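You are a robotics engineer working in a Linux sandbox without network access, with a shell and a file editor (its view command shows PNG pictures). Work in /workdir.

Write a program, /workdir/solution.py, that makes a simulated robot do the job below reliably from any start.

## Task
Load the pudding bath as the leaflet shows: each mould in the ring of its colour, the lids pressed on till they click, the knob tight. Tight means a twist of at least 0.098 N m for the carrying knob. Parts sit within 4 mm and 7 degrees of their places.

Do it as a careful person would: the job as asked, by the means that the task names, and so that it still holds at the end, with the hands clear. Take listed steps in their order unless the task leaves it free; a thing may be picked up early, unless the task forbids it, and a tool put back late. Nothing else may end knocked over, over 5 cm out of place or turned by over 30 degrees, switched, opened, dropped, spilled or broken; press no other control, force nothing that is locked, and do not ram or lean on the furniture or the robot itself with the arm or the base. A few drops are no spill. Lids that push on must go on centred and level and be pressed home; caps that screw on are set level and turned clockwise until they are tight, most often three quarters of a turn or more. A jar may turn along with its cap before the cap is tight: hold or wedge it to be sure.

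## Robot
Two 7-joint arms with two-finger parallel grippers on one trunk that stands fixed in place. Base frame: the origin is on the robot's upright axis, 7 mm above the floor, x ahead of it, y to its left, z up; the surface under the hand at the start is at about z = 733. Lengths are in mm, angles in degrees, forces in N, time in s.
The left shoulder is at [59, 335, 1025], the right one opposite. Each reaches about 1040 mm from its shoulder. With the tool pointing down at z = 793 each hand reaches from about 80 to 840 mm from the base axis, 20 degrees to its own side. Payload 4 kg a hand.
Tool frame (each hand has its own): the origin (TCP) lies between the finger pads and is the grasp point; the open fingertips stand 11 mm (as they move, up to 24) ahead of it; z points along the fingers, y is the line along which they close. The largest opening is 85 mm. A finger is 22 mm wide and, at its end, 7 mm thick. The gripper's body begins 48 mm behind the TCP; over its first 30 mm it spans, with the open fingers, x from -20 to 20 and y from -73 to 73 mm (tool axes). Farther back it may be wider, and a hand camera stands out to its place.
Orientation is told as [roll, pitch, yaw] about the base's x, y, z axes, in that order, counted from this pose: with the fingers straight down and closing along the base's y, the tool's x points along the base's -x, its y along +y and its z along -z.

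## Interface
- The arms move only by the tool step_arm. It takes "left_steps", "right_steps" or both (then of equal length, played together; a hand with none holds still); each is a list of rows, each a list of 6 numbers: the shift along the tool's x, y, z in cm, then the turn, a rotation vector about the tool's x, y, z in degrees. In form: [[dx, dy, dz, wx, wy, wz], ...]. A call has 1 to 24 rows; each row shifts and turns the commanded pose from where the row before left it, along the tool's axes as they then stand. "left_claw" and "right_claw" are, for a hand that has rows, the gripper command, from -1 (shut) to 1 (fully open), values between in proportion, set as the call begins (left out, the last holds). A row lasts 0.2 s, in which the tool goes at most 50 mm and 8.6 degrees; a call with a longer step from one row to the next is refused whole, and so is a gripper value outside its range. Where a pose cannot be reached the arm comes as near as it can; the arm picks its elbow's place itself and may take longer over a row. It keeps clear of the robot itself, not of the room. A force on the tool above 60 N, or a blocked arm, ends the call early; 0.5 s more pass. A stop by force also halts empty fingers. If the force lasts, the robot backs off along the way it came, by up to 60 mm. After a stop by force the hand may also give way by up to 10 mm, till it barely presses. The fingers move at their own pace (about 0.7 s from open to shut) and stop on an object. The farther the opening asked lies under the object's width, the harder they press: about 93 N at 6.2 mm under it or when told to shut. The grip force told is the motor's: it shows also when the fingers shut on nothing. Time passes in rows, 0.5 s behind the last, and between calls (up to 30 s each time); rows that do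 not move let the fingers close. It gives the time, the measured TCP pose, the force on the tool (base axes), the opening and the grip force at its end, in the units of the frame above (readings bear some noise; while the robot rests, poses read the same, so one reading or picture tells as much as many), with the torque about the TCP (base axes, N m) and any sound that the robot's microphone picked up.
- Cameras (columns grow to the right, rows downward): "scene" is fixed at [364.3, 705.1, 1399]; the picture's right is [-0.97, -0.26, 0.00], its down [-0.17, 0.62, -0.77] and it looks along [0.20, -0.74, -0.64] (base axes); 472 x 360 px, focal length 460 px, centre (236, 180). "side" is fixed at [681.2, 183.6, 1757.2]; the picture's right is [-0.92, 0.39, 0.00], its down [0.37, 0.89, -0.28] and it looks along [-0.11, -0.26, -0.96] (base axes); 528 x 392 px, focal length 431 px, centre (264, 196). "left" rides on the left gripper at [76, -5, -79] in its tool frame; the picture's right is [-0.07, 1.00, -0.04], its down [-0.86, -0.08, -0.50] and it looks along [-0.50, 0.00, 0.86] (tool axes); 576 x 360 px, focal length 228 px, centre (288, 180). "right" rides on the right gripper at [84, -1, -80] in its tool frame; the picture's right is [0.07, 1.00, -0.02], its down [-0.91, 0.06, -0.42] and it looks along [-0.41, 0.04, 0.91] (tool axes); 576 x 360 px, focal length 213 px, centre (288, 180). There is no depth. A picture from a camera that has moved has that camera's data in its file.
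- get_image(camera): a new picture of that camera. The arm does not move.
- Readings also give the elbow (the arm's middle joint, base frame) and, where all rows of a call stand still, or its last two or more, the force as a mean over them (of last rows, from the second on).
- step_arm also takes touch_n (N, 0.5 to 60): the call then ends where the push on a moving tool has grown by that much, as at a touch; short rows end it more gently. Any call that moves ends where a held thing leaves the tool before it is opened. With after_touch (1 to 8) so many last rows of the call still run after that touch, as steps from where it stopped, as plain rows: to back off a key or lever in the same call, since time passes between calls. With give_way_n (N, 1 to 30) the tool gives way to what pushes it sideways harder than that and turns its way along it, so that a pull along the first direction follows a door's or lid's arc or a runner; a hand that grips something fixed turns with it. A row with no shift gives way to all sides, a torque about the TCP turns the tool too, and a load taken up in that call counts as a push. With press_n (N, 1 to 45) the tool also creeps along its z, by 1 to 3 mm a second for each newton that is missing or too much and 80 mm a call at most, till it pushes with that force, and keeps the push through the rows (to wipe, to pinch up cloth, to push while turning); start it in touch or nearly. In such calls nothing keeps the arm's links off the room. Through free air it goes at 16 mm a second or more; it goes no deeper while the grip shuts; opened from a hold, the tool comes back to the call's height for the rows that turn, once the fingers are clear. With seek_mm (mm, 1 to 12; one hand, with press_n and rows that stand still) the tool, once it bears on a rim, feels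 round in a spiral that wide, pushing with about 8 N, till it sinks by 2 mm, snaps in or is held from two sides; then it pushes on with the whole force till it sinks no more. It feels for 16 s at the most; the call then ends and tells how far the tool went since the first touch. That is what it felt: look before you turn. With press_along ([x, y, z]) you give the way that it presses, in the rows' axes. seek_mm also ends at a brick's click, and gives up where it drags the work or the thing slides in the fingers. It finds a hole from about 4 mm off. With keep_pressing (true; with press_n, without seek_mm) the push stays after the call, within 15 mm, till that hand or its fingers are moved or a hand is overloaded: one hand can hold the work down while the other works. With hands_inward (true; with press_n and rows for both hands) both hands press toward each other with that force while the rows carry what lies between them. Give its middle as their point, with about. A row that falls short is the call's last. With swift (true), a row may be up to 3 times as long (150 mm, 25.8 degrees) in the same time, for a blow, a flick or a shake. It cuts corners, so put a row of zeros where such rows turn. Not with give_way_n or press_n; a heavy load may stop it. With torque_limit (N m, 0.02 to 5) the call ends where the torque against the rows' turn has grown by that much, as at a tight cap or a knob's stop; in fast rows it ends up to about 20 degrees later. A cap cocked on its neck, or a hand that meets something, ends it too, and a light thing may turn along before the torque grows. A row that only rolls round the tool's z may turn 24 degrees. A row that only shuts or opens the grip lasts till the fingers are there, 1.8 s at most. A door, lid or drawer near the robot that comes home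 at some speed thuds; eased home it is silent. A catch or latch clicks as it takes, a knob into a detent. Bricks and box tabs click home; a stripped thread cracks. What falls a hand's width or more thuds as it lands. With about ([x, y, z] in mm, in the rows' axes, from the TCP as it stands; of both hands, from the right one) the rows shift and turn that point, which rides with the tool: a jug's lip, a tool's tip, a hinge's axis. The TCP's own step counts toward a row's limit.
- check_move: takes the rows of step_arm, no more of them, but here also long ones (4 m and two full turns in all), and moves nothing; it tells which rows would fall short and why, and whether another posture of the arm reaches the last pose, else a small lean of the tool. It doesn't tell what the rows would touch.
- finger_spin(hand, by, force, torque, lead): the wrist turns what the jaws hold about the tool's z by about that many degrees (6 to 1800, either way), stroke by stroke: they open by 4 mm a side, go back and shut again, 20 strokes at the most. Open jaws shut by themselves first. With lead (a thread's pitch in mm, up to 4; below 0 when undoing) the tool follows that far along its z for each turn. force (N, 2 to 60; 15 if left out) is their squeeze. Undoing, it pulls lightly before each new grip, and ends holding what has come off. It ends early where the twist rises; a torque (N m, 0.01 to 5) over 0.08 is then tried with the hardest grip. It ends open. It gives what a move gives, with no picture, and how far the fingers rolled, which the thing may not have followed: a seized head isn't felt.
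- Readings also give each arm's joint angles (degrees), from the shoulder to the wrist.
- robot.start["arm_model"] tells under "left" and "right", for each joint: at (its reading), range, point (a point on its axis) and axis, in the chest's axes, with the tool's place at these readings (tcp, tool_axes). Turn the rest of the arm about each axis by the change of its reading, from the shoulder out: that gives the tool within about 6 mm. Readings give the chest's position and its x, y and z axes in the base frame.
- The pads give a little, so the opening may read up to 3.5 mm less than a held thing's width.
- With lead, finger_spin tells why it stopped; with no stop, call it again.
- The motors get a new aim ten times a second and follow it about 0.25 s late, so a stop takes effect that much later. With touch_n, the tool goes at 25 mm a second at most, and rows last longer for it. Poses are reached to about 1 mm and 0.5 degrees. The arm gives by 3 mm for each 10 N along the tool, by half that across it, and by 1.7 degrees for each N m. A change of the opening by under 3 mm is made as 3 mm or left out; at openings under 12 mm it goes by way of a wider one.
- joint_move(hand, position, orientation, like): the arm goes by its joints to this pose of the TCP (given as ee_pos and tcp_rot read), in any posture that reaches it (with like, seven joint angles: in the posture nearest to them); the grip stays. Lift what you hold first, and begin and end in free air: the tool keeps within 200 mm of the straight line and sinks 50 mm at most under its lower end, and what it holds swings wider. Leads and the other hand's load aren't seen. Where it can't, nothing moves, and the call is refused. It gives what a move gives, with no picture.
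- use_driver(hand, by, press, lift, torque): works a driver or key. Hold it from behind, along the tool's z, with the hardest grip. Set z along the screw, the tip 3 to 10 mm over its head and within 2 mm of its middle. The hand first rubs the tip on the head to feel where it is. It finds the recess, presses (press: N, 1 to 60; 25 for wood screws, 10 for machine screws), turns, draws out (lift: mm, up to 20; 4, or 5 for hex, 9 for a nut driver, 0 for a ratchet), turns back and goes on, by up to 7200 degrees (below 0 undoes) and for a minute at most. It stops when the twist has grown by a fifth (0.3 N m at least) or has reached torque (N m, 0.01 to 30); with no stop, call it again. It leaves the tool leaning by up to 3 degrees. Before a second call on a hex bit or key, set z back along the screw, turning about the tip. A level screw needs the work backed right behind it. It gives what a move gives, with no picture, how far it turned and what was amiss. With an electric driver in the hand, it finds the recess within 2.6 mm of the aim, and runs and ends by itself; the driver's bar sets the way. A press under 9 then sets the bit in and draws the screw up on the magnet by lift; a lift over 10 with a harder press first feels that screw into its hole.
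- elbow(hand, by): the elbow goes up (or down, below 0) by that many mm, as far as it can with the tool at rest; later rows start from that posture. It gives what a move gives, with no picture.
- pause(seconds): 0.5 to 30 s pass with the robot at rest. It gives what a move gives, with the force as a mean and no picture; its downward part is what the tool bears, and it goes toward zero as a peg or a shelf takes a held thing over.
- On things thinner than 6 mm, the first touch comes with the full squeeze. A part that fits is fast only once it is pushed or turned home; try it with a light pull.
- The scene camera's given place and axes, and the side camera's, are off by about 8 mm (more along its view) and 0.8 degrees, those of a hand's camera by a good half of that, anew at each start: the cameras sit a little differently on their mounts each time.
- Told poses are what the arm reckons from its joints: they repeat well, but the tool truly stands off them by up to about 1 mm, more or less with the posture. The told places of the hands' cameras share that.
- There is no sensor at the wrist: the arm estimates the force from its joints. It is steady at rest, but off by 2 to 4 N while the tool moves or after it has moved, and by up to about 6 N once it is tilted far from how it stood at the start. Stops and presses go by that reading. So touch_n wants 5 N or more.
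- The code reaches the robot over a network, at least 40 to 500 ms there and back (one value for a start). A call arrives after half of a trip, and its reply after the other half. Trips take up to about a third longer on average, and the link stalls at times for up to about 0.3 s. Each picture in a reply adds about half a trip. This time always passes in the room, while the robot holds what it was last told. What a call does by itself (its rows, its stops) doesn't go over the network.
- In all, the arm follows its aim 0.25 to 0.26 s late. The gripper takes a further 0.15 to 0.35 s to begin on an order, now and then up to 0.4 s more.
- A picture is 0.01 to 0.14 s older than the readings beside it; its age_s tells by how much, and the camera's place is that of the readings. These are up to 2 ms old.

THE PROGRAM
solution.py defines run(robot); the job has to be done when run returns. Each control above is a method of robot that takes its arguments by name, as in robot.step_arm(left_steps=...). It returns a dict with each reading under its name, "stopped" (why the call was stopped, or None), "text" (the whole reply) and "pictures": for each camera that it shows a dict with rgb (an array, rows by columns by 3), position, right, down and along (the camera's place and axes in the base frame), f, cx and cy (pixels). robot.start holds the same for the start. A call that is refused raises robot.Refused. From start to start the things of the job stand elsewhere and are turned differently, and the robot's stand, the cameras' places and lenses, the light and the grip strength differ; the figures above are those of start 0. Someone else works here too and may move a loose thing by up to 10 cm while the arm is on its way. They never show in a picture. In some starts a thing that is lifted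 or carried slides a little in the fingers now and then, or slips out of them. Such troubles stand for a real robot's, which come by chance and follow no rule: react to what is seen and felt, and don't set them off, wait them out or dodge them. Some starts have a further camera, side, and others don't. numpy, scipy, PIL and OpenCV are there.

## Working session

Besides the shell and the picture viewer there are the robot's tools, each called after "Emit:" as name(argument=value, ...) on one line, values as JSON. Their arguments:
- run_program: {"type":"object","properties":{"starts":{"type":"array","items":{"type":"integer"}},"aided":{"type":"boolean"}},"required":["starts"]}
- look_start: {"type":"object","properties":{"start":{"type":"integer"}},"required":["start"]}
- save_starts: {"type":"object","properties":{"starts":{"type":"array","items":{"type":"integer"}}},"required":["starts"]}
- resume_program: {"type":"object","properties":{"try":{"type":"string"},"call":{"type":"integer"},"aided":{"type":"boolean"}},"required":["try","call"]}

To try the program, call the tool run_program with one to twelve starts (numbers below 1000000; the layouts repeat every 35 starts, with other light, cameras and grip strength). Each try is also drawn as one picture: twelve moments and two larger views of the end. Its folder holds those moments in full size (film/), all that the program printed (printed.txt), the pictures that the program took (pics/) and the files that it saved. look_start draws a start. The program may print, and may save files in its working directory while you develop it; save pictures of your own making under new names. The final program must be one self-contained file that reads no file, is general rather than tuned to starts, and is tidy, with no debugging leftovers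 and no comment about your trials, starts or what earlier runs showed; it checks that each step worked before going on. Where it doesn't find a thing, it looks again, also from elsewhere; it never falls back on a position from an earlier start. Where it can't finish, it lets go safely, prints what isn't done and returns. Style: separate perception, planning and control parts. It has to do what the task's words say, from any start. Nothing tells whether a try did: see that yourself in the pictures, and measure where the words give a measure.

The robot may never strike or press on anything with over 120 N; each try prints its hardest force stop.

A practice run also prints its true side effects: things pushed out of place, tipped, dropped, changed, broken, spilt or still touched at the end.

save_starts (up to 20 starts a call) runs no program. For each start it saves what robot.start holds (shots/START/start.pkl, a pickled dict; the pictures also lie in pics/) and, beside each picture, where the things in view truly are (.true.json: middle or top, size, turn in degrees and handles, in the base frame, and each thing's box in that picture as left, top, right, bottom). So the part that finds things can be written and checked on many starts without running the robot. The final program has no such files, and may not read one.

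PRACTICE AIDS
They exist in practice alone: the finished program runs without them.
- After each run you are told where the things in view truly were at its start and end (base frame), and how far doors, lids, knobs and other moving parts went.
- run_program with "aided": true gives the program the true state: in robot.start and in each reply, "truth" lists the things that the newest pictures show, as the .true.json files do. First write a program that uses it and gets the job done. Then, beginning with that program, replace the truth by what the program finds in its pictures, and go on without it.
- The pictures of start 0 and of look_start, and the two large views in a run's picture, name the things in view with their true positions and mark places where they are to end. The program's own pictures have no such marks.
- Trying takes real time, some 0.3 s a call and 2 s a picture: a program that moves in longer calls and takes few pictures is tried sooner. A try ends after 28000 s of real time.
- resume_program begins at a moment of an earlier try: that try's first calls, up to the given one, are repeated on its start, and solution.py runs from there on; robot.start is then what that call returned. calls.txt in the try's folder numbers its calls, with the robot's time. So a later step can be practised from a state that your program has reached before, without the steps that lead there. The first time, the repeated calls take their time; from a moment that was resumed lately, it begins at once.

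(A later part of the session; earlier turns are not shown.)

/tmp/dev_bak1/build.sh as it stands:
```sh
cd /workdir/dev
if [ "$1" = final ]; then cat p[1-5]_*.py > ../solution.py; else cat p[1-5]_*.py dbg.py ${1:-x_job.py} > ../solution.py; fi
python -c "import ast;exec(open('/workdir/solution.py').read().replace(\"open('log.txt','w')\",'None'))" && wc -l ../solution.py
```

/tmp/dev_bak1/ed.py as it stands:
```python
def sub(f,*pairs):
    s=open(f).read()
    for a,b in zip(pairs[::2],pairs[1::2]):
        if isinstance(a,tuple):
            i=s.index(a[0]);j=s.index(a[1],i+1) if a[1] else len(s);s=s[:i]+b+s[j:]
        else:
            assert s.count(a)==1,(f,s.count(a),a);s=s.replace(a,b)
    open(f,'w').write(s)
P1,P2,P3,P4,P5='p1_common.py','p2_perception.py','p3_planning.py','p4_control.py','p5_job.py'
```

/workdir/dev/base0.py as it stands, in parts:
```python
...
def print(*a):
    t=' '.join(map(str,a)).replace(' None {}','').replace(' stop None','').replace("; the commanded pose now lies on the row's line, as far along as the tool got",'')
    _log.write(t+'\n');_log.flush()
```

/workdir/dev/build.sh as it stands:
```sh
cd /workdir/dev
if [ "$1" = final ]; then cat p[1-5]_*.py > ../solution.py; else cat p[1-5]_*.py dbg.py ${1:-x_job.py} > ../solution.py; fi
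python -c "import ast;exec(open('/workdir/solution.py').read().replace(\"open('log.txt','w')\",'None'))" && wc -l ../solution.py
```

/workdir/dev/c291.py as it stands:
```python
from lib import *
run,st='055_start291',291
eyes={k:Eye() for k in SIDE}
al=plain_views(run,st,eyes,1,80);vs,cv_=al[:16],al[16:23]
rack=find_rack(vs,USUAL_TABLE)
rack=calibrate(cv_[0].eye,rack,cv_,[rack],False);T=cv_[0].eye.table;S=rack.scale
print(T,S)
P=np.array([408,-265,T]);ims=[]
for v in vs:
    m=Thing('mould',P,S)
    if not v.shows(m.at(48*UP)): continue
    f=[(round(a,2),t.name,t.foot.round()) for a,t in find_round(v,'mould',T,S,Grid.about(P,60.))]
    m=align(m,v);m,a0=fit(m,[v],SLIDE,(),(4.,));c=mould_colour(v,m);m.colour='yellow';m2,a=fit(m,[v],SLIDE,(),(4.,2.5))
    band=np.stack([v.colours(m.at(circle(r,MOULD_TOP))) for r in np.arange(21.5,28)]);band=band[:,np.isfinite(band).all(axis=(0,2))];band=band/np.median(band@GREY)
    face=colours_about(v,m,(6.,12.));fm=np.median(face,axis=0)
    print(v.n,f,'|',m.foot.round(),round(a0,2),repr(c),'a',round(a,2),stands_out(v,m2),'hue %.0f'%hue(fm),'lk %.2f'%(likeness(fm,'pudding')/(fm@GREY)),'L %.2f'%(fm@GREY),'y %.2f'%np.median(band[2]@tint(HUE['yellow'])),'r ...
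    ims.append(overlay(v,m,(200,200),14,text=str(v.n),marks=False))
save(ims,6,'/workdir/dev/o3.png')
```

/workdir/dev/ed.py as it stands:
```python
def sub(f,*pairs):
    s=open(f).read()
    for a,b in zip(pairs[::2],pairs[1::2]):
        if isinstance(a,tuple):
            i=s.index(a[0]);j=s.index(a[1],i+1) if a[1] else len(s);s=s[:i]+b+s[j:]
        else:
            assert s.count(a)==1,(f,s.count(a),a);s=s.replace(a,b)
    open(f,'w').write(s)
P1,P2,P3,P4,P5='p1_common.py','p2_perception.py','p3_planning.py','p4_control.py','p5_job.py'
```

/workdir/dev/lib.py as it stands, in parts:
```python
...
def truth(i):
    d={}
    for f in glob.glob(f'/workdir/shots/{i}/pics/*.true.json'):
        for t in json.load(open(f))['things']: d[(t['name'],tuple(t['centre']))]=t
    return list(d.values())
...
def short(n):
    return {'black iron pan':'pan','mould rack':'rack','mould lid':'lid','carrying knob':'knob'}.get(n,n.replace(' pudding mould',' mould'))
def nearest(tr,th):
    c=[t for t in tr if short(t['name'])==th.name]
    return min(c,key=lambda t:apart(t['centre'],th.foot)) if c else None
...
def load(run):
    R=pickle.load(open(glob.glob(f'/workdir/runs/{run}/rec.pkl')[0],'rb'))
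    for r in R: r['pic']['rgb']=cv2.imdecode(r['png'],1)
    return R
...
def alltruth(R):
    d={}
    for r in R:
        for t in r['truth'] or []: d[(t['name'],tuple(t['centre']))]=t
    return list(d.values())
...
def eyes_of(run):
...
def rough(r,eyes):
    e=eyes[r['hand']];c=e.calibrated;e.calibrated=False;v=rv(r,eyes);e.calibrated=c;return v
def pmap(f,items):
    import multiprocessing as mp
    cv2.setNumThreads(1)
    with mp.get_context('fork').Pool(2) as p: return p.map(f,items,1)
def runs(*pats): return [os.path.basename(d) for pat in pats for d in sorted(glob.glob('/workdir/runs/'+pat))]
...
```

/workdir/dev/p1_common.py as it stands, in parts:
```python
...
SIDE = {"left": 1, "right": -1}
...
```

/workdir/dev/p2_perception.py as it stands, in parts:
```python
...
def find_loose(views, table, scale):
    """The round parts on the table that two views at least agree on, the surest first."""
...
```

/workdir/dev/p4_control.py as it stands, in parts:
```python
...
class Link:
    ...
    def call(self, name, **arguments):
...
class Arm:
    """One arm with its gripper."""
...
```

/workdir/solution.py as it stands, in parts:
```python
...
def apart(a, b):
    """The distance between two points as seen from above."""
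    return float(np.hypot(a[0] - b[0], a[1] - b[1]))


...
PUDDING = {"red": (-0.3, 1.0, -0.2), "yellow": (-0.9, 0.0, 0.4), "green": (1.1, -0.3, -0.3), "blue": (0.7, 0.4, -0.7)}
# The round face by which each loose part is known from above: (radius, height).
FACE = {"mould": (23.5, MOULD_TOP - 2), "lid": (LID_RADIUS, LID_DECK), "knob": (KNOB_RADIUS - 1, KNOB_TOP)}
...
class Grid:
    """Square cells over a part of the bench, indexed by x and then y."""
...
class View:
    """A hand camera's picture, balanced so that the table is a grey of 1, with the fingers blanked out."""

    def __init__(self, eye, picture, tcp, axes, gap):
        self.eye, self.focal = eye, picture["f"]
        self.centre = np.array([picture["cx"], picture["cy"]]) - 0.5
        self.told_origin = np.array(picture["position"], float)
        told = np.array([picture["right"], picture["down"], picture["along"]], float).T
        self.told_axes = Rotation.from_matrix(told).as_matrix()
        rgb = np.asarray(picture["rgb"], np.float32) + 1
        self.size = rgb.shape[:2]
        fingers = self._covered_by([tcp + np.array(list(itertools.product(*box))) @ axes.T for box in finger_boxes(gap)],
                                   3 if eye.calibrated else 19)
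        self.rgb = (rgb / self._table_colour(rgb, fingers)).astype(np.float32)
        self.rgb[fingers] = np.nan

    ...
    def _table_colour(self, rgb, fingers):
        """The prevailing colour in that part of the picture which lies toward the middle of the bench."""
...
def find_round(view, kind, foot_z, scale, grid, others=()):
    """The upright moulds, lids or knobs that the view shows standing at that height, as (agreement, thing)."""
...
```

View /workdir/dev/o4.png

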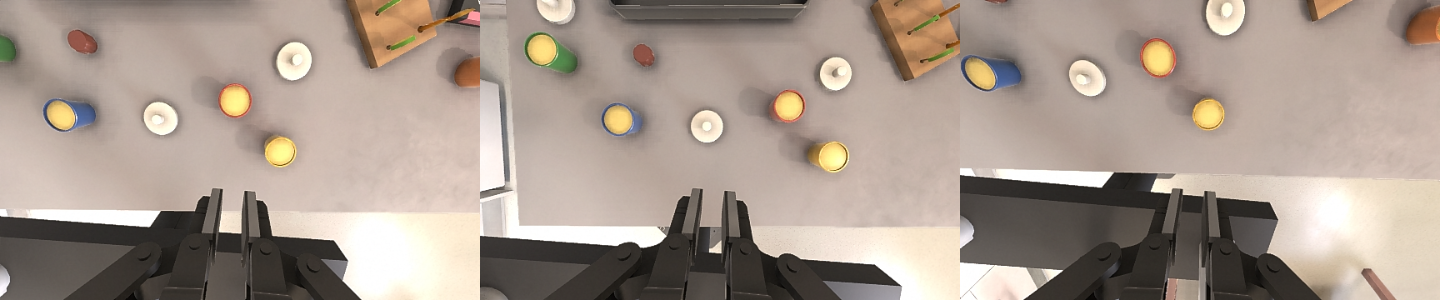

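```bash
cd /workdir/dev && cat > c293.py <<'E'
from lib import *
out=[];seen=set()
for run in runs('0*_start*')[::-1]:
    st=int(run.split('start')[1]) if run.split('start')[1].isdigit() else None
    if st is None or st in seen: continue
    for h in SIDE:
        fs=[f for f in sorted(glob.glob(f'/workdir/runs/{run}/pics/*_{h}.png'))][:3]
        if len(fs)<3: continue
        seen.add(st);b=[]
        for f in fs:
            im=cv2.imread(f)[...,::-1];b.append((np.median(im[40:200,100:480].reshape(-1,3),axis=0),(im[:210,:,0]>252).mean()*100))
        m=max(b,key=lambda x:x[0].max());out.append((m[0].max(),run,h,m[0],round(m[1],2),os.path.exists(f'/workdir/runs/{run}/rec.pkl')))
out.sort(key=lambda o:-o[0]);print(len(out),np.percentile([o[0] for o in out],[0,5,25,50,75,95,100]))
for o in out[:10]: print(o[1:])
print(len([r for r in runs('0*_start*') if os.path.exists(f'/workdir/runs/{r}/rec.pkl')]),sorted({r[:3] for r in runs('0*_start*') if os.path.exists(f'/workdir/runs/{r}/rec.pkl')}))
print(sorted(int(os.path.basename(d)) for d in glob.glob('/workdir/shots/*')))
E
python c293.py; nproc
```

```text
366 [ 90.   106.25 120.   132.   146.   169.75 219.  ]
('043_start187', 'left', array([219., 202., 174.]), np.float64(7.26), True)
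('044_start142', 'right', array([198., 191., 186.]), np.float64(0.21), False)
('055_start291', 'right', array([197., 176., 165.]), np.float64(4.55), False)
('043_start190', 'right', array([193., 178., 145.]), np.float64(0.1), True)
('031_start112', 'right', array([188., 176., 161.]), np.float64(0.68), True)
('021_start52', 'right', array([184., 162., 134.]), np.float64(0.58), True)
('021_start51', 'right', array([182., 171., 139.]), np.float64(0.01), True)
('019_start6', 'right', array([182., 153., 127.]), np.float64(0.48), True)
('043_start187', 'right', array([181., 163., 152.]), np.float64(0.16), True)
('033_start120', 'left', array([178., 165., 166.]), np.float64(0.1), True)
147 ['011', '012', '013', '014', '016', '017', '018', '019', '020', '021', '022', '023', '024', '025', '026', '027', '028', '029', '030', '031', '032', '033', '035', '040', '042', '043', '048', '049', '050']
[0, 1, 2, 3, 4, 5, 6, 7, 8, 9, 10, 11, 12, 13, 14, 15, 16, 17, 18, 19, 35, 36, 37, 38, 44, 49, 52, 61, 70, 87, 101, 105, 125, 127, 133, 136, 137, 142, 175, 176, 177, 178, 179, 180, 181, 182, 183, 184, 185, 186, 187, 188, 189, 190, 191, 192, 193, 194, 210, 211, 212, 213, 214, 215, 216, 217, 218, 219, 220, 221, 222, 223, 224, 225, 226, 227, 228, 229, 245, 246, 247, 248, 249, 250, 251, 252, 253, 254, 255, 256, 257, 258, 259, 260, 261, 262, 263, 264, 291]
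2
```

```bash
cd /workdir/dev && cp ../solution.py solution_055.py.txt && python - <<'E'
from ed import *
sub(P2,'''# The round face by which''','''# Gives each colour channel from the other two, for the things that get overexposed: white ones and the pudding.
HIGHLIGHT = np.array([[0.0, 1.227, -0.227], [0.815, 0.0, 0.185], [0.0, 1.0, 0.0]])
# The round face by which''')
sub(P2,'''        self.rgb = (rgb / self._table_colour(rgb, fingers)).astype(np.float32)
''','''        balanced = rgb / self._table_colour(rgb, fingers)
        self.rgb = np.maximum(balanced, (rgb > 252) * (balanced @ HIGHLIGHT.T)).astype(np.float32)
''')
sub(P2,'''"""A hand camera's picture, balanced so that the table is a grey of 1, with the fingers blanked out."""''',
'''"""A hand camera's picture, balanced so that the table is a grey of 1, with highlights restored and fingers blanked out."""''')
E
cat > expo.py <<'E'
import lib
from lib import *
H0=HIGHLIGHT.copy()
def exposed(R,level):
    if not level: return R
    g={}
    for h in SIDE:
        g[h]=level/max(np.median(r['pic']['rgb'][40:200,100:480].reshape(-1,3),axis=0).max() for r in [r for r in R if r['hand']==h][:2])
    return [dict(r,pic=dict(r['pic'],rgb=np.clip(r['pic']['rgb']*g[r['hand']],0,255).astype(np.uint8))) for r in R]
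def one(run):
    R=load(run)[:16];eyes,s=eyes_of(run);tr=alltruth(R);T=eyes['left'].table;out=[]
    for level in LEVELS:
        for fix in FIXES:
            lib.HIGHLIGHT=H0*fix
            vs=[rough(r,eyes) for r in exposed(R,level)]
            hits=Counter();wrong=0;grid=Grid()
            for v in vs:
                for kind in FACE:
                    for a,t in find_round(v,kind,T,s,grid):
                        n=nearest(tr,t)
                        if n and apart(n['centre'],t.foot)<12: hits[n['name'],tuple(np.round(np.array(n['centre'][:2])/8))]+=1
                        elif kind=='mould' and any('pudding mould' in q['name'] and apart(q['centre'],t.foot)<12 for q in tr): wrong+=1
            out.append((sum(hits.values()),sum(c>1 for c in hits.values()),wrong))
    print(run,out,flush=True);return out
LEVELS,FIXES=(0,200,225),(0,1)
if __name__=='__main__':
    o=pmap(one,['043_start187','043_start190','031_start112','021_start52','021_start51','019_start6','033_start120']+runs('020*')[:7])
    print(np.sum(o,axis=0).tolist())
E
time python expo.py
```

```text
043_start190 [(56, 9, 0), (56, 9, 0), (55, 9, 0), (56, 9, 0), (54, 9, 0), (58, 9, 0)]
043_start187 [(59, 9, 0), (59, 9, 0), (59, 9, 0), (59, 9, 0), (52, 8, 2), (59, 9, 0)]
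031_start112 [(55, 9, 0), (55, 9, 0), (55, 9, 0), (55, 9, 0), (52, 9, 1), (55, 9, 0)]
021_start52 [(67, 9, 0), (67, 9, 0), (51, 9, 2), (63, 9, 0), (30, 7, 4), (57, 9, 0)]
019_start6 [(51, 9, 0), (51, 9, 0), (49, 9, 0), (51, 9, 0), (43, 8, 0), (49, 9, 0)]
021_start51 [(83, 9, 0), (83, 9, 0), (83, 9, 0), (83, 9, 0), (71, 9, 6), (84, 9, 0)]
033_start120 [(57, 9, 0), (57, 9, 0), (58, 9, 0), (57, 9, 0), (56, 9, 0), (57, 9, 0)]
020_start14 [(47, 9, 0), (47, 9, 0), (47, 9, 0), (47, 9, 0), (46, 9, 1), (47, 9, 0)]
020_start4 [(49, 9, 0), (49, 9, 0), (42, 9, 0), (47, 9, 0), (40, 9, 0), (45, 9, 0)]
020_start7 [(56, 9, 0), (56, 9, 0), (43, 9, 2), (56, 9, 0), (28, 7, 0), (52, 9, 0)]
020_start9 [(42, 8, 0), (42, 8, 0), (40, 8, 0), (41, 8, 0), (32, 6, 0), (41, 8, 0)]
[[622, 98, 0], [622, 98, 0], [582, 98, 4], [615, 98, 0], [504, 90, 14], [604, 98, 0]]
real	1m52.640s
user	3m25.404s
sys	0m2.054s
```

```bash
cd /workdir/dev && python c291.py; cat x_job.py; sed -n 1,45p dbg.py | cut -c1-200; python - <<'E'
import sys;sys.path.insert(0,'/workdir/dev')
from lib import *
run='020_start9';R=load(run)[:16];eyes,s=eyes_of(run)
print([r['hand'][0] for r in R]);print([(t.name,t.foot[:2].round().tolist()) for t in find_loose([rough(r,eyes) for r in R],eyes['left'].table,s)])
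print([(short(t['name']),np.round(t['centre'][:2]).tolist()) for t in truth(9) if 'mould' in t['name'] or 'knob' in t['name']])
E
```

```text
732.7586061802557 0.9820289910226345
10 [(0.91, 'yellow mould', array([ 404., -270.,  733.]))] | [ 404. -268.  733.] 0.93 'yellow' a 0.91 True hue 81 lk 0.46 L 1.55 y 0.55 red -0.042
28 [(0.81, 'yellow mould', array([ 407., -266.,  733.]))] | [ 409. -264.  733.] 0.9 'yellow' a 0.81 True hue 80 lk 0.47 L 1.31 y 0.55 red -0.004
30 [(0.86, 'yellow mould', array([ 407., -266.,  733.]))] | [ 407. -264.  733.] 0.93 'yellow' a 0.85 True hue 81 lk 0.42 L 1.39 y 0.48 red -0.012
44 [(0.88, 'yellow mould', array([ 407., -266.,  733.]))] | [ 408. -262.  733.] 0.76 'yellow' a 0.87 True hue 80 lk 0.48 L 1.24 y 0.55 red -0.020
for _n in ['survey','seat_rack','seat_mould','close_mould','set_knob','tighten_knob','square_rack','nudge','approach','inspect','stand_up']: _wrap(Job,_n,tag=True)
for _n in ['set_down']: _wrap(Hand,_n,lambda r,*a:f'{r:.1f}',tag=True)
_rf=Scene.refresh
def _refresh(s,v,about):
    r=_rf(s,v,about)
    for p in s.loose():
        if p not in r and apart(p.foot,about)<1: LOG('!! MISS',CMP(p),len(_REC)-1)
    return r
Scene.refresh=_refresh
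_wrap(None,'measure',lambda r,t,*a:CMP(r) if r else '!! NONE '+CMP(t))
_wrap(Job,'survey',lambda r,s:''.join('\n      '+CMP(t) for t in s.scene.things()))
_wrap(Job,'approach',lambda r,s,p,g:f'{r[0]} {CMP(p)}')
_wrap(None,'measure_held',lambda r,l,*a:CMP(l)+' SEEN '+(CMP(r).split('yaw',1)[1] if r else '!! NONE'))
_wrap(Hand,'look_down_on',tag=True)
_wrap(None,'calibrate',lambda r,e,*a:f'{CMP(r)} s {r.scale:.4f} {e.offset.round(2)}')
_wrap(Scene,'refresh',lambda r,*a:{p.name:round(d,1) for p,d in r.items()})
_wrap(None,'find_fallen',lambda r,*a:[CMP(t) for t in r[:3]])
_wrap(None,'plan_righting',lambda r,s,p:f'!! RIGHT {p.name} {p.lean:.0f} {r.hand[0]} h{r.pick.heading:.0f} t{r.pick.tilt:.0f} > h{r.place.heading:.0f} t{r.place.tilt:.0f} c{r.cost:.0f}')
_wrap(None,'sits',lambda r,t,*a:('' if r else '!! NOSIT ')+CMP(t))
_wrap(Arm,'untwist',lambda r,a:'!! UNTWIST '+str(a._reading('joint angles').round()))
_run=run
def run(robot):
    t0=_time.process_time()
    try:_run(robot)
    except Exception as e:
        LOG(_tb.format_exc());print('EXC',repr(e),_ST['n'])
    finally:
        _finish();print('calls',_ST['n'],'pics',len(_REC),'cpu',round(_time.process_time()-t0))
_wrap(Hand,'poke',lambda r,*a:f'{r:.1f}')

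# ---------------------------------------------------------------- DEV ONLY
import pickle as _pk, traceback as _tb, time as _time
_log=open('log.txt','w'); _REC=[]; _ST={'truth':{}, 'tag':'', 'n':0, 't':0,'last':[]}
def LOG(*a):
    _log.write(' '.join(str(np.round(x,1).tolist()) if isinstance(x,np.ndarray) else (f'{x:.2f}' if isinstance(x,float) else str(x)) for x in a)+'\n');_log.flush()
def _short(n):
    return {'black iron pan':'pan','mould rack':'rack','mould lid':'lid','carrying knob':'knob'}.get(n,n.replace(' pudding mould',' mould'))
def TRUE(th):
    c=[t for t in _ST['last'] if _short(t['name'])==th.name]
    return min(c,key=lambda t:apart(t['centre'],th.foot)) if c else None
def CMP(th):
    t=TRUE(th); s=f"{th.name} {np.round(th.foot,1).tolist()} yaw {th.yaw:.1f} lean {th.lean:.1f}"
    if t: s+=f" | err {np.round(th.foot-np.r_[t['centre'][:2],t['foot_top_z'][0]],1).tolist()} tyaw {t['yaw']:.0f} ttilt {t['tilt']}"
    return s
_call=Link.call
def _c(self,name,**a):
    r=_call(self,name,**a);_ST['n']+=1;_ST['t']=r.get('t',_ST['t'])
    extra=[x[:110] for x in r['text'].split('\n') if x and not x.startswith(('left_','right_','chest','t:')) and 'joints allow' not in x and 'pics/' not in x and '.png' not in x]
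    if name=='get_image':
        h=a['camera'];p=r['pictures'][h];_ST['last']=r.get('truth') or []
        _REC.append(dict(n=_ST['n'],hand=h,pic={k:v for k,v in p.items() if k!='rgb'},png=cv2.imencode('.png',p['rgb'])[1],tag=_ST['tag'],truth=r.get('truth'),
            rd={k:v for k,v in self.readings.items() if k.startswith(('left_','right_'))}))
        LOG(f"   #{_ST['n']} pic {len(_REC)-1} {h}",[x for x in extra if 'heard' in x] or '')
    else:
        h='left' if 'left_steps' in a or a.get('hand')=='left' else 'right'
        o={k:v for k,v in a.items() if 'steps' not in k and 'claw' not in k and k!='press_along'}
        P=Arm(self,h).pose
        LOG(f"   #{_ST['n']} t{r['t']:.0f} {h[0]} x{len(a.get(h+'_steps',[]))}",P.tcp,f"h{P.heading:.1f} t{P.tilt:.1f} F",r[h+'_ft_force'],'Mz',r[h+'_moment'][2],'gap',r[h+'_finger_gap'],r[h+'_grasp_f
    return r
Link.call=_c
def _wrap(owner,name,show=None,tag=False):
    f=getattr(owner,name) if owner else globals()[name]
    def g(*a,**k):
        if tag:
            old=_ST['tag'];_ST['tag']=(old+'/' if old else '')+name+''.join(':'+(x.name if isinstance(x,Thing) else x) for x in a[1:] if isinstance(x,(Thing,str)))
            LOG('>>',_ST['tag'])
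        try: r=f(*a,**k)
        except Trouble as e:
            if not getattr(e,'_l',0): LOG('!! TROUBLE',name,e);e._l=1
            raise
        finally:
            if tag:_ST['tag']=old
        if show: LOG('  =',name,show(r,*a))
        return r
['l', 'l', 'l', 'l', 'l', 'l', 'r', 'r', 'r', 'r', 'r', 'r', 'l', 'l', 'l', 'l']
[('lid', [498.0, -196.0]), ('red mould', [444.0, -17.0]), ('lid', [586.0, 226.0]), ('lid', [445.0, 99.0]), ('lid', [560.0, -315.0]), ('green mould', [446.0, 204.0]), ('knob', [854.0, -356.0]), ('blue mould', [344.0, -5.0])]
[('rack', [732.0, 10.0]), ('red mould', [445.0, -17.0]), ('yellow mould', [347.0, -297.0]), ('green mould', [447.0, 204.0]), ('blue mould', [346.0, -6.0]), ('lid', [446.0, 98.0]), ('lid', [587.0, 226.0]), ('lid', [499.0, -195.0]), ('lid', [561.0, -315.0]), ('knob', [855.0, -357.0])]
```

```bash
cd /workdir/dev && cat x_job.py > x_bright.py && cat >> x_bright.py <<'E'
def _bright(self):
    p=dict(self.link.call("get_image",camera=self.hand)["pictures"][self.hand])
    g=215/np.median(self.link.robot.start['pictures'][self.hand]['rgb'][40:200,100:480].reshape(-1,3),axis=0).max()
    p['rgb']=np.clip(p['rgb']*g,0,255).astype(np.uint8);_REC[-1]['png']=cv2.imencode('.png',p['rgb'])[1]
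    return p
Arm.picture=_bright
E
sh build.sh x_bright.py
```

```text
2059 ../solution.py
```

Emit:
run_program(starts=[291,52,7,4,51,112], aided=true)

```text
start 291: the program ran to its end; ended at 1280 s after 659 calls; force stops 0; side effects: none; picture: runs/057_start291/film.png
truly, at the start (base frame, mm): black iron pan middle [670.0, -38.0, 754.0], turned -84.0 degrees; mould rack middle [774.0, -3.0, 782.0], turned -88.0 degrees; red pudding mould middle [482.0, -183.0, 759.0], turned 42.0 degrees; yellow pudding mould middle [408.0, -265.0, 759.0], turned -68.0 degrees; green pudding mould middle [530.0, 207.0, 759.0], turned 105.0 degrees; blue pudding mould middle [435.0, 86.0, 759.0], turned -157.0 degrees; mould lid middle [440.0, -52.0, 747.0], turned -132.0 degrees; mould lid middle [621.0, 223.0, 747.0], turned 61.0 degrees; mould lid middle [556.0, -274.0, 747.0], turned -106.0 degrees; mould lid middle [779.0, -284.0, 747.0], turned -91.0 degrees; carrying knob middle [549.0, 65.0, 747.0], turned 62.0 degrees; lime pick middle [632.0, -386.0, 767.0], turned -55.0 degrees; lime pick middle [676.0, -356.0, 767.0], turned -55.0 degrees; lime pick middle [587.0, -418.0, 767.0], turned -55.0 degrees; tasting spoon middle [663.0, -431.0, 780.0], turned -55.0 degrees; tasting spoon middle [707.0, -400.0, 780.0], turned -55.0 degrees
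truly, at the end (base frame, mm): black iron pan middle [670.0, -38.0, 754.0], turned -84.0 degrees; mould rack middle [670.0, -38.0, 788.0], turned -84.0 degrees; red pudding mould middle [656.0, 78.0, 771.0], turned 68.0 degrees; yellow pudding mould middle [665.0, 10.0, 771.0], turned -29.0 degrees; green pudding mould middle [676.0, -88.0, 771.0], turned 107.0 degrees; blue pudding mould middle [684.0, -153.0, 771.0], turned -163.0 degrees; mould lid middle [665.0, 10.0, 803.0], turned -122.0 degrees; mould lid middle [656.0, 78.0, 803.0], turned 47.0 degrees; mould lid middle [676.0, -88.0, 803.0], turned -64.0 degrees; mould lid middle [684.0, -153.0, 803.0], turned -87.0 degrees; carrying knob middle [670.0, -38.0, 837.0], turned 41.0 degrees; lime pick middle [587.0, -418.0, 767.0], turned -55.0 degrees; tasting spoon middle [618.0, -462.0, 780.0], turned -55.0 degrees; orange pudding pot middle [568.0, -584.0, 760.0], turned -94.0 degrees; spoon caddy middle [647.0, -408.0, 743.0], turned -55.0 degrees; pink pudding pot middle [563.0, -686.0, 760.0], turned -135.0 degrees
The pudding bath is loaded.
calls 659 pics 78 cpu 69

start 52: the program ran to its end; ended at 1155 s after 591 calls; force stops 0; side effects: none; picture: runs/057_start52/film.png
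truly, at the start (base frame, mm): black iron pan middle [625.0, 45.0, 759.0], turned 101.0 degrees; mould rack middle [770.0, 35.0, 785.0], turned 93.0 degrees; red pudding mould middle [513.0, -99.0, 763.0], turned 70.0 degrees; yellow pudding mould middle [534.0, 32.0, 763.0], turned 111.0 degrees; green pudding mould middle [443.0, -146.0, 763.0], turned 33.0 degrees; blue pudding mould middle [796.0, -180.0, 763.0], turned -28.0 degrees; mould lid middle [378.0, 91.0, 752.0], turned -28.0 degrees; mould lid middle [491.0, 209.0, 752.0], turned -127.0 degrees; mould lid middle [689.0, -269.0, 752.0], turned 42.0 degrees; mould lid middle [820.0, -290.0, 752.0], turned -138.0 degrees; carrying knob middle [434.0, -303.0, 753.0], turned 34.0 degrees; lime pick middle [660.0, -431.0, 773.0], turned -80.0 degrees; lime pick middle [714.0, -421.0, 773.0], turned -80.0 degrees; tasting spoon middle [671.0, -480.0, 786.0], turned -80.0 degrees; tasting spoon middle [724.0, -470.0, 786.0], turned -80.0 degrees; lime pick middle [767.0, -412.0, 773.0], turned -80.0 degrees
truly, at the end (base frame, mm): black iron pan middle [625.0, 45.0, 759.0], turned 101.0 degrees; mould rack middle [625.0, 44.0, 791.0], turned -80.0 degrees; red pudding mould middle [605.0, 152.0, 775.0], turned 90.0 degrees; yellow pudding mould middle [617.0, 90.0, 775.0], turned 106.0 degrees; green pudding mould middle [634.0, -1.0, 775.0], turned 62.0 degrees; blue pudding mould middle [645.0, -63.0, 775.0], turned -24.0 degrees; mould lid middle [617.0, 90.0, 805.0], turned -23.0 degrees; mould lid middle [605.0, 152.0, 805.0], turned -127.0 degrees; mould lid middle [634.0, -1.0, 805.0], turned 81.0 degrees; mould lid middle [645.0, -63.0, 805.0], turned -124.0 degrees; carrying knob middle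 [625.0, 44.0, 838.0], turned -69.0 degrees; lime pick middle [660.0, -431.0, 773.0], turned -80.0 degrees; tasting spoon middle [671.0, -480.0, 786.0], turned -80.0 degrees; lime pick middle [714.0, -421.0, 773.0], turned -80.0 degrees; tasting spoon middle [724.0, -470.0, 786.0], turned -80.0 degrees; spoon caddy middle [719.0, -443.0, 749.0], turned -80.0 degrees
The pudding bath is loaded.
calls 591 pics 74 cpu 56

start 7: the program ran to its end; ended at 1140 s after 512 calls; force stops 0; side effects: none; picture: runs/057_start7/film.png
truly, at the start (base frame, mm): black iron pan middle [677.0, 49.0, 767.0], turned -99.0 degrees; mould rack middle [813.0, 30.0, 796.0], turned -90.0 degrees; red pudding mould middle [831.0, -242.0, 772.0], turned -89.0 degrees; yellow pudding mould middle [464.0, -35.0, 772.0], turned 122.0 degrees; green pudding mould middle [509.0, 167.0, 772.0], turned -149.0 degrees; blue pudding mould middle [527.0, 65.0, 772.0], turned -90.0 degrees; mould lid middle [763.0, -190.0, 759.0], turned 116.0 degrees; mould lid middle [777.0, 270.0, 759.0], turned -150.0 degrees; mould lid middle [532.0, -241.0, 759.0], turned -5.0 degrees; mould lid middle [510.0, -115.0, 759.0], turned -128.0 degrees; carrying knob middle [545.0, 272.0, 760.0], turned 148.0 degrees; tasting spoon middle [619.0, -317.0, 794.0], turned -120.0 degrees; lime pick middle [647.0, -268.0, 781.0], turned -120.0 degrees; tasting spoon middle [668.0, -345.0, 794.0], turned -120.0 degrees; lime pick middle [694.0, -299.0, 781.0], turned -120.0 degrees; spoon caddy middle [683.0, -320.0, 756.0], turned -120.0 degrees
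truly, at the end (base frame, mm): black iron pan middle [677.0, 49.0, 767.0], turned -99.0 degrees; mould rack middle [677.0, 48.0, 802.0], turned -100.0 degrees; red pudding mould middle [697.0, 167.0, 785.0], turned -31.0 degrees; yellow pudding mould middle [685.0, 98.0, 785.0], turned 121.0 degrees; green pudding mould middle [668.0, -4.0, 785.0], turned -178.0 degrees; blue pudding mould middle [659.0, -70.0, 785.0], turned -96.0 degrees; mould lid middle [668.0, -4.0, 818.0], turned 174.0 degrees; mould lid middle [697.0, 167.0, 818.0], turned -174.0 degrees; mould lid middle [659.0, -70.0, 818.0], turned -10.0 degrees; mould lid middle [685.0, 98.0, 818.0], turned -128.0 degrees; carrying knob middle [677.0, 48.0, 853.0], turned 116.0 degrees; orange pudding pot middle [549.0, -496.0, 773.0], turned -51.0 degrees; tasting spoon middle [619.0, -317.0, 794.0], turned -120.0 degrees; tasting spoon middle [668.0, -345.0, 794.0], turned -120.0 degrees; lime pick middle [647.0, -268.0, 781.0], turned -120.0 degrees; pink pudding pot middle [562.0, -643.0, 773.0], turned -42.0 degrees
The pudding bath is loaded.
calls 512 pics 73 cpu 50

start 4: the program ran to its end; ended at 1190 s after 534 calls; force stops 0; side effects: none; picture: runs/057_start4/film.png
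truly, at the start (base frame, mm): black iron pan middle [670.0, -91.0, 768.0], turned -91.0 degrees; mould rack middle [774.0, -56.0, 797.0], turned -90.0 degrees; red pudding mould middle [525.0, -119.0, 773.0], turned 145.0 degrees; yellow pudding mould middle [517.0, -251.0, 773.0], turned 85.0 degrees; green pudding mould middle [526.0, -30.0, 773.0], turned -1.0 degrees; blue pudding mould middle [405.0, -63.0, 773.0], turned 159.0 degrees; mould lid middle [437.0, 107.0, 761.0], turned -33.0 degrees; mould lid middle [784.0, 164.0, 761.0], turned -180.0 degrees; mould lid middle [784.0, -282.0, 761.0], turned -17.0 degrees; mould lid middle [821.0, -378.0, 761.0], turned 46.0 degrees; carrying knob middle [693.0, -350.0, 761.0], turned -6.0 degrees; lime pick middle [609.0, -438.0, 780.0], turned -86.0 degrees; tasting spoon middle [613.0, -488.0, 793.0], turned -86.0 degrees; lime pick middle [663.0, -435.0, 780.0], turned -86.0 degrees; tasting spoon middle [667.0, -485.0, 793.0], turned -86.0 degrees; lime pick middle [717.0, -432.0, 780.0], turned -86.0 degrees
truly, at the end (base frame, mm): black iron pan middle [670.0, -91.0, 768.0], turned -91.0 degrees; mould rack middle [670.0, -91.0, 803.0], turned -91.0 degrees; red pudding mould middle [671.0, 29.0, 786.0], turned 156.0 degrees; yellow pudding mould middle [671.0, -40.0, 786.0], turned 125.0 degrees; green pudding mould middle [668.0, -141.0, 786.0], turned 7.0 degrees; blue pudding mould middle [669.0, -209.0, 786.0], turned 158.0 degrees; mould lid middle [669.0, -209.0, 818.0], turned -73.0 degrees; mould lid middle [671.0, 29.0, 818.0], turned 141.0 degrees; mould lid middle [671.0, -40.0, 818.0], turned 49.0 degrees; mould lid middle [668.0, -141.0, 818.0], turned 105.0 degrees; carrying knob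 middle [670.0, -91.0, 854.0], turned 42.0 degrees; lime pick middle [609.0, -438.0, 780.0], turned -86.0 degrees; tasting spoon middle [613.0, -488.0, 793.0], turned -86.0 degrees; lime pick middle [663.0, -435.0, 780.0], turned -86.0 degrees; tasting spoon middle [667.0, -485.0, 793.0], turned -86.0 degrees; orange pudding pot middle [567.0, -601.0, 774.0], turned -53.0 degrees
The pudding bath is loaded.
calls 534 pics 76 cpu 65

start 51: the program ran to its end; ended at 953 s after 455 calls; force stops 0; side effects: none; picture: runs/057_start51/film.png
truly, at the start (base frame, mm): black iron pan middle [629.0, 59.0, 753.0], turned -83.0 degrees; mould rack middle [745.0, 84.0, 780.0], turned -89.0 degrees; red pudding mould middle [479.0, -146.0, 758.0], turned -109.0 degrees; yellow pudding mould middle [520.0, 35.0, 758.0], turned 22.0 degrees; green pudding mould middle [414.0, 254.0, 758.0], turned 73.0 degrees; blue pudding mould middle [669.0, 266.0, 758.0], turned -2.0 degrees; mould lid middle [568.0, 265.0, 747.0], turned 41.0 degrees; mould lid middle [553.0, -131.0, 747.0], turned -87.0 degrees; mould lid middle [484.0, -236.0, 747.0], turned 152.0 degrees; mould lid middle [687.0, -179.0, 747.0], turned 101.0 degrees; carrying knob middle [487.0, 164.0, 747.0], turned -140.0 degrees; lime pick middle [603.0, -273.0, 768.0], turned -91.0 degrees; lime pick middle [658.0, -274.0, 768.0], turned -91.0 degrees; tasting spoon middle [602.0, -327.0, 781.0], turned -91.0 degrees; tasting spoon middle [656.0, -328.0, 781.0], turned -91.0 degrees; lime pick middle [711.0, -275.0, 768.0], turned -91.0 degrees
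truly, at the end (base frame, mm): black iron pan middle [628.0, 59.0, 753.0], turned -84.0 degrees; mould rack middle [628.0, 58.0, 786.0], turned -85.0 degrees; red pudding mould middle [617.0, 168.0, 770.0], turned -79.0 degrees; yellow pudding mould middle [624.0, 105.0, 770.0], turned 18.0 degrees; green pudding mould middle [633.0, 12.0, 770.0], turned 51.0 degrees; blue pudding mould middle [639.0, -52.0, 770.0], turned -29.0 degrees; mould lid middle [617.0, 168.0, 800.0], turned 31.0 degrees; mould lid middle [624.0, 105.0, 800.0], turned -81.0 degrees; mould lid middle [639.0, -52.0, 800.0], turned 154.0 degrees; mould lid middle [633.0, 12.0, 800.0], turned 140.0 degrees; carrying knob middle [628.0, 58.0, 833.0], turned -26.0 degrees; tasting spoon middle [602.0, -327.0, 781.0], turned -91.0 degrees; orange pudding pot middle [545.0, -560.0, 761.0], turned -93.0 degrees; lime pick middle [603.0, -273.0, 768.0], turned -91.0 degrees; tasting spoon middle [656.0, -328.0, 781.0], turned -91.0 degrees; lime pick middle [658.0, -274.0, 768.0], turned -91.0 degrees
The pudding bath is loaded.
calls 455 pics 74 cpu 59

start 112: the program ran to its end; ended at 1147 s after 496 calls; force stops 0; side effects: none; picture: runs/057_start112/film.png
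truly, at the start (base frame, mm): black iron pan middle [677.0, 49.0, 767.0], turned -99.0 degrees; mould rack middle [813.0, 30.0, 796.0], turned -90.0 degrees; red pudding mould middle [831.0, -242.0, 772.0], turned -89.0 degrees; yellow pudding mould middle [464.0, -35.0, 772.0], turned 122.0 degrees; green pudding mould middle [509.0, 167.0, 772.0], turned -149.0 degrees; blue pudding mould middle [527.0, 65.0, 772.0], turned -90.0 degrees; mould lid middle [763.0, -190.0, 759.0], turned 116.0 degrees; mould lid middle [777.0, 270.0, 759.0], turned -150.0 degrees; mould lid middle [532.0, -241.0, 759.0], turned -5.0 degrees; mould lid middle [510.0, -115.0, 759.0], turned -128.0 degrees; carrying knob middle [545.0, 272.0, 760.0], turned 148.0 degrees; tasting spoon middle [619.0, -317.0, 794.0], turned -120.0 degrees; lime pick middle [647.0, -268.0, 781.0], turned -120.0 degrees; tasting spoon middle [668.0, -345.0, 794.0], turned -120.0 degrees; lime pick middle [694.0, -299.0, 781.0], turned -120.0 degrees; spoon caddy middle [683.0, -320.0, 756.0], turned -120.0 degrees
truly, at the end (base frame, mm): black iron pan middle [677.0, 49.0, 767.0], turned -99.0 degrees; mould rack middle [677.0, 48.0, 802.0], turned -99.0 degrees; red pudding mould middle [695.0, 168.0, 785.0], turned -32.0 degrees; yellow pudding mould middle [686.0, 98.0, 785.0], turned 121.0 degrees; green pudding mould middle [669.0, -3.0, 785.0], turned -176.0 degrees; blue pudding mould middle [659.0, -70.0, 785.0], turned -96.0 degrees; mould lid middle [669.0, -3.0, 818.0], turned 176.0 degrees; mould lid middle [695.0, 168.0, 818.0], turned -175.0 degrees; mould lid middle [659.0, -70.0, 818.0], turned -11.0 degrees; mould lid middle [686.0, 98.0, 818.0], turned -128.0 degrees; carrying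 knob middle [677.0, 48.0, 853.0], turned 116.0 degrees; orange pudding pot middle [549.0, -496.0, 773.0], turned -51.0 degrees; tasting spoon middle [619.0, -317.0, 794.0], turned -120.0 degrees; tasting spoon middle [668.0, -345.0, 794.0], turned -120.0 degrees; lime pick middle [647.0, -268.0, 781.0], turned -120.0 degrees; pink pudding pot middle [562.0, -643.0, 773.0], turned -42.0 degrees
The pudding bath is loaded.
calls 496 pics 75 cpu 61
```

```bash
cd /workdir/dev && grep -h '!!' /workdir/runs/057*/log.txt | cut -c1-150 | head -12; sh build.sh final && diff solution_055.py.txt ../solution.py; grep -nE "open\(|truth|LOG|pickle|_REC" ../solution.py
```

```text
!! MISS red mould [481.3, -183.8, 733.0] yaw 0.0 lean 0.0 | err [98.3, 2.2, -1.0] tyaw 43 ttilt 0 34
1975 ../solution.py
230a231,232
> # Gives each colour channel from the other two, for the things that get overexposed: white ones and the pudding.
> HIGHLIGHT = np.array([[0.0, 1.227, -0.227], [0.815, 0.0, 0.185], [0.0, 1.0, 0.0]])
287c289
<     """A hand camera's picture, balanced so that the table is a grey of 1, with the fingers blanked out."""
---
>     """A hand camera's picture, balanced so that the table is a grey of 1, with highlights restored and fingers blanked out."""
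299c301,302
<         self.rgb = (rgb / self._table_colour(rgb, fingers)).astype(np.float32)
---
>         balanced = rgb / self._table_colour(rgb, fingers)
>         self.rgb = np.maximum(balanced, (rgb > 252) * (balanced @ HIGHLIGHT.T)).astype(np.float32)
```

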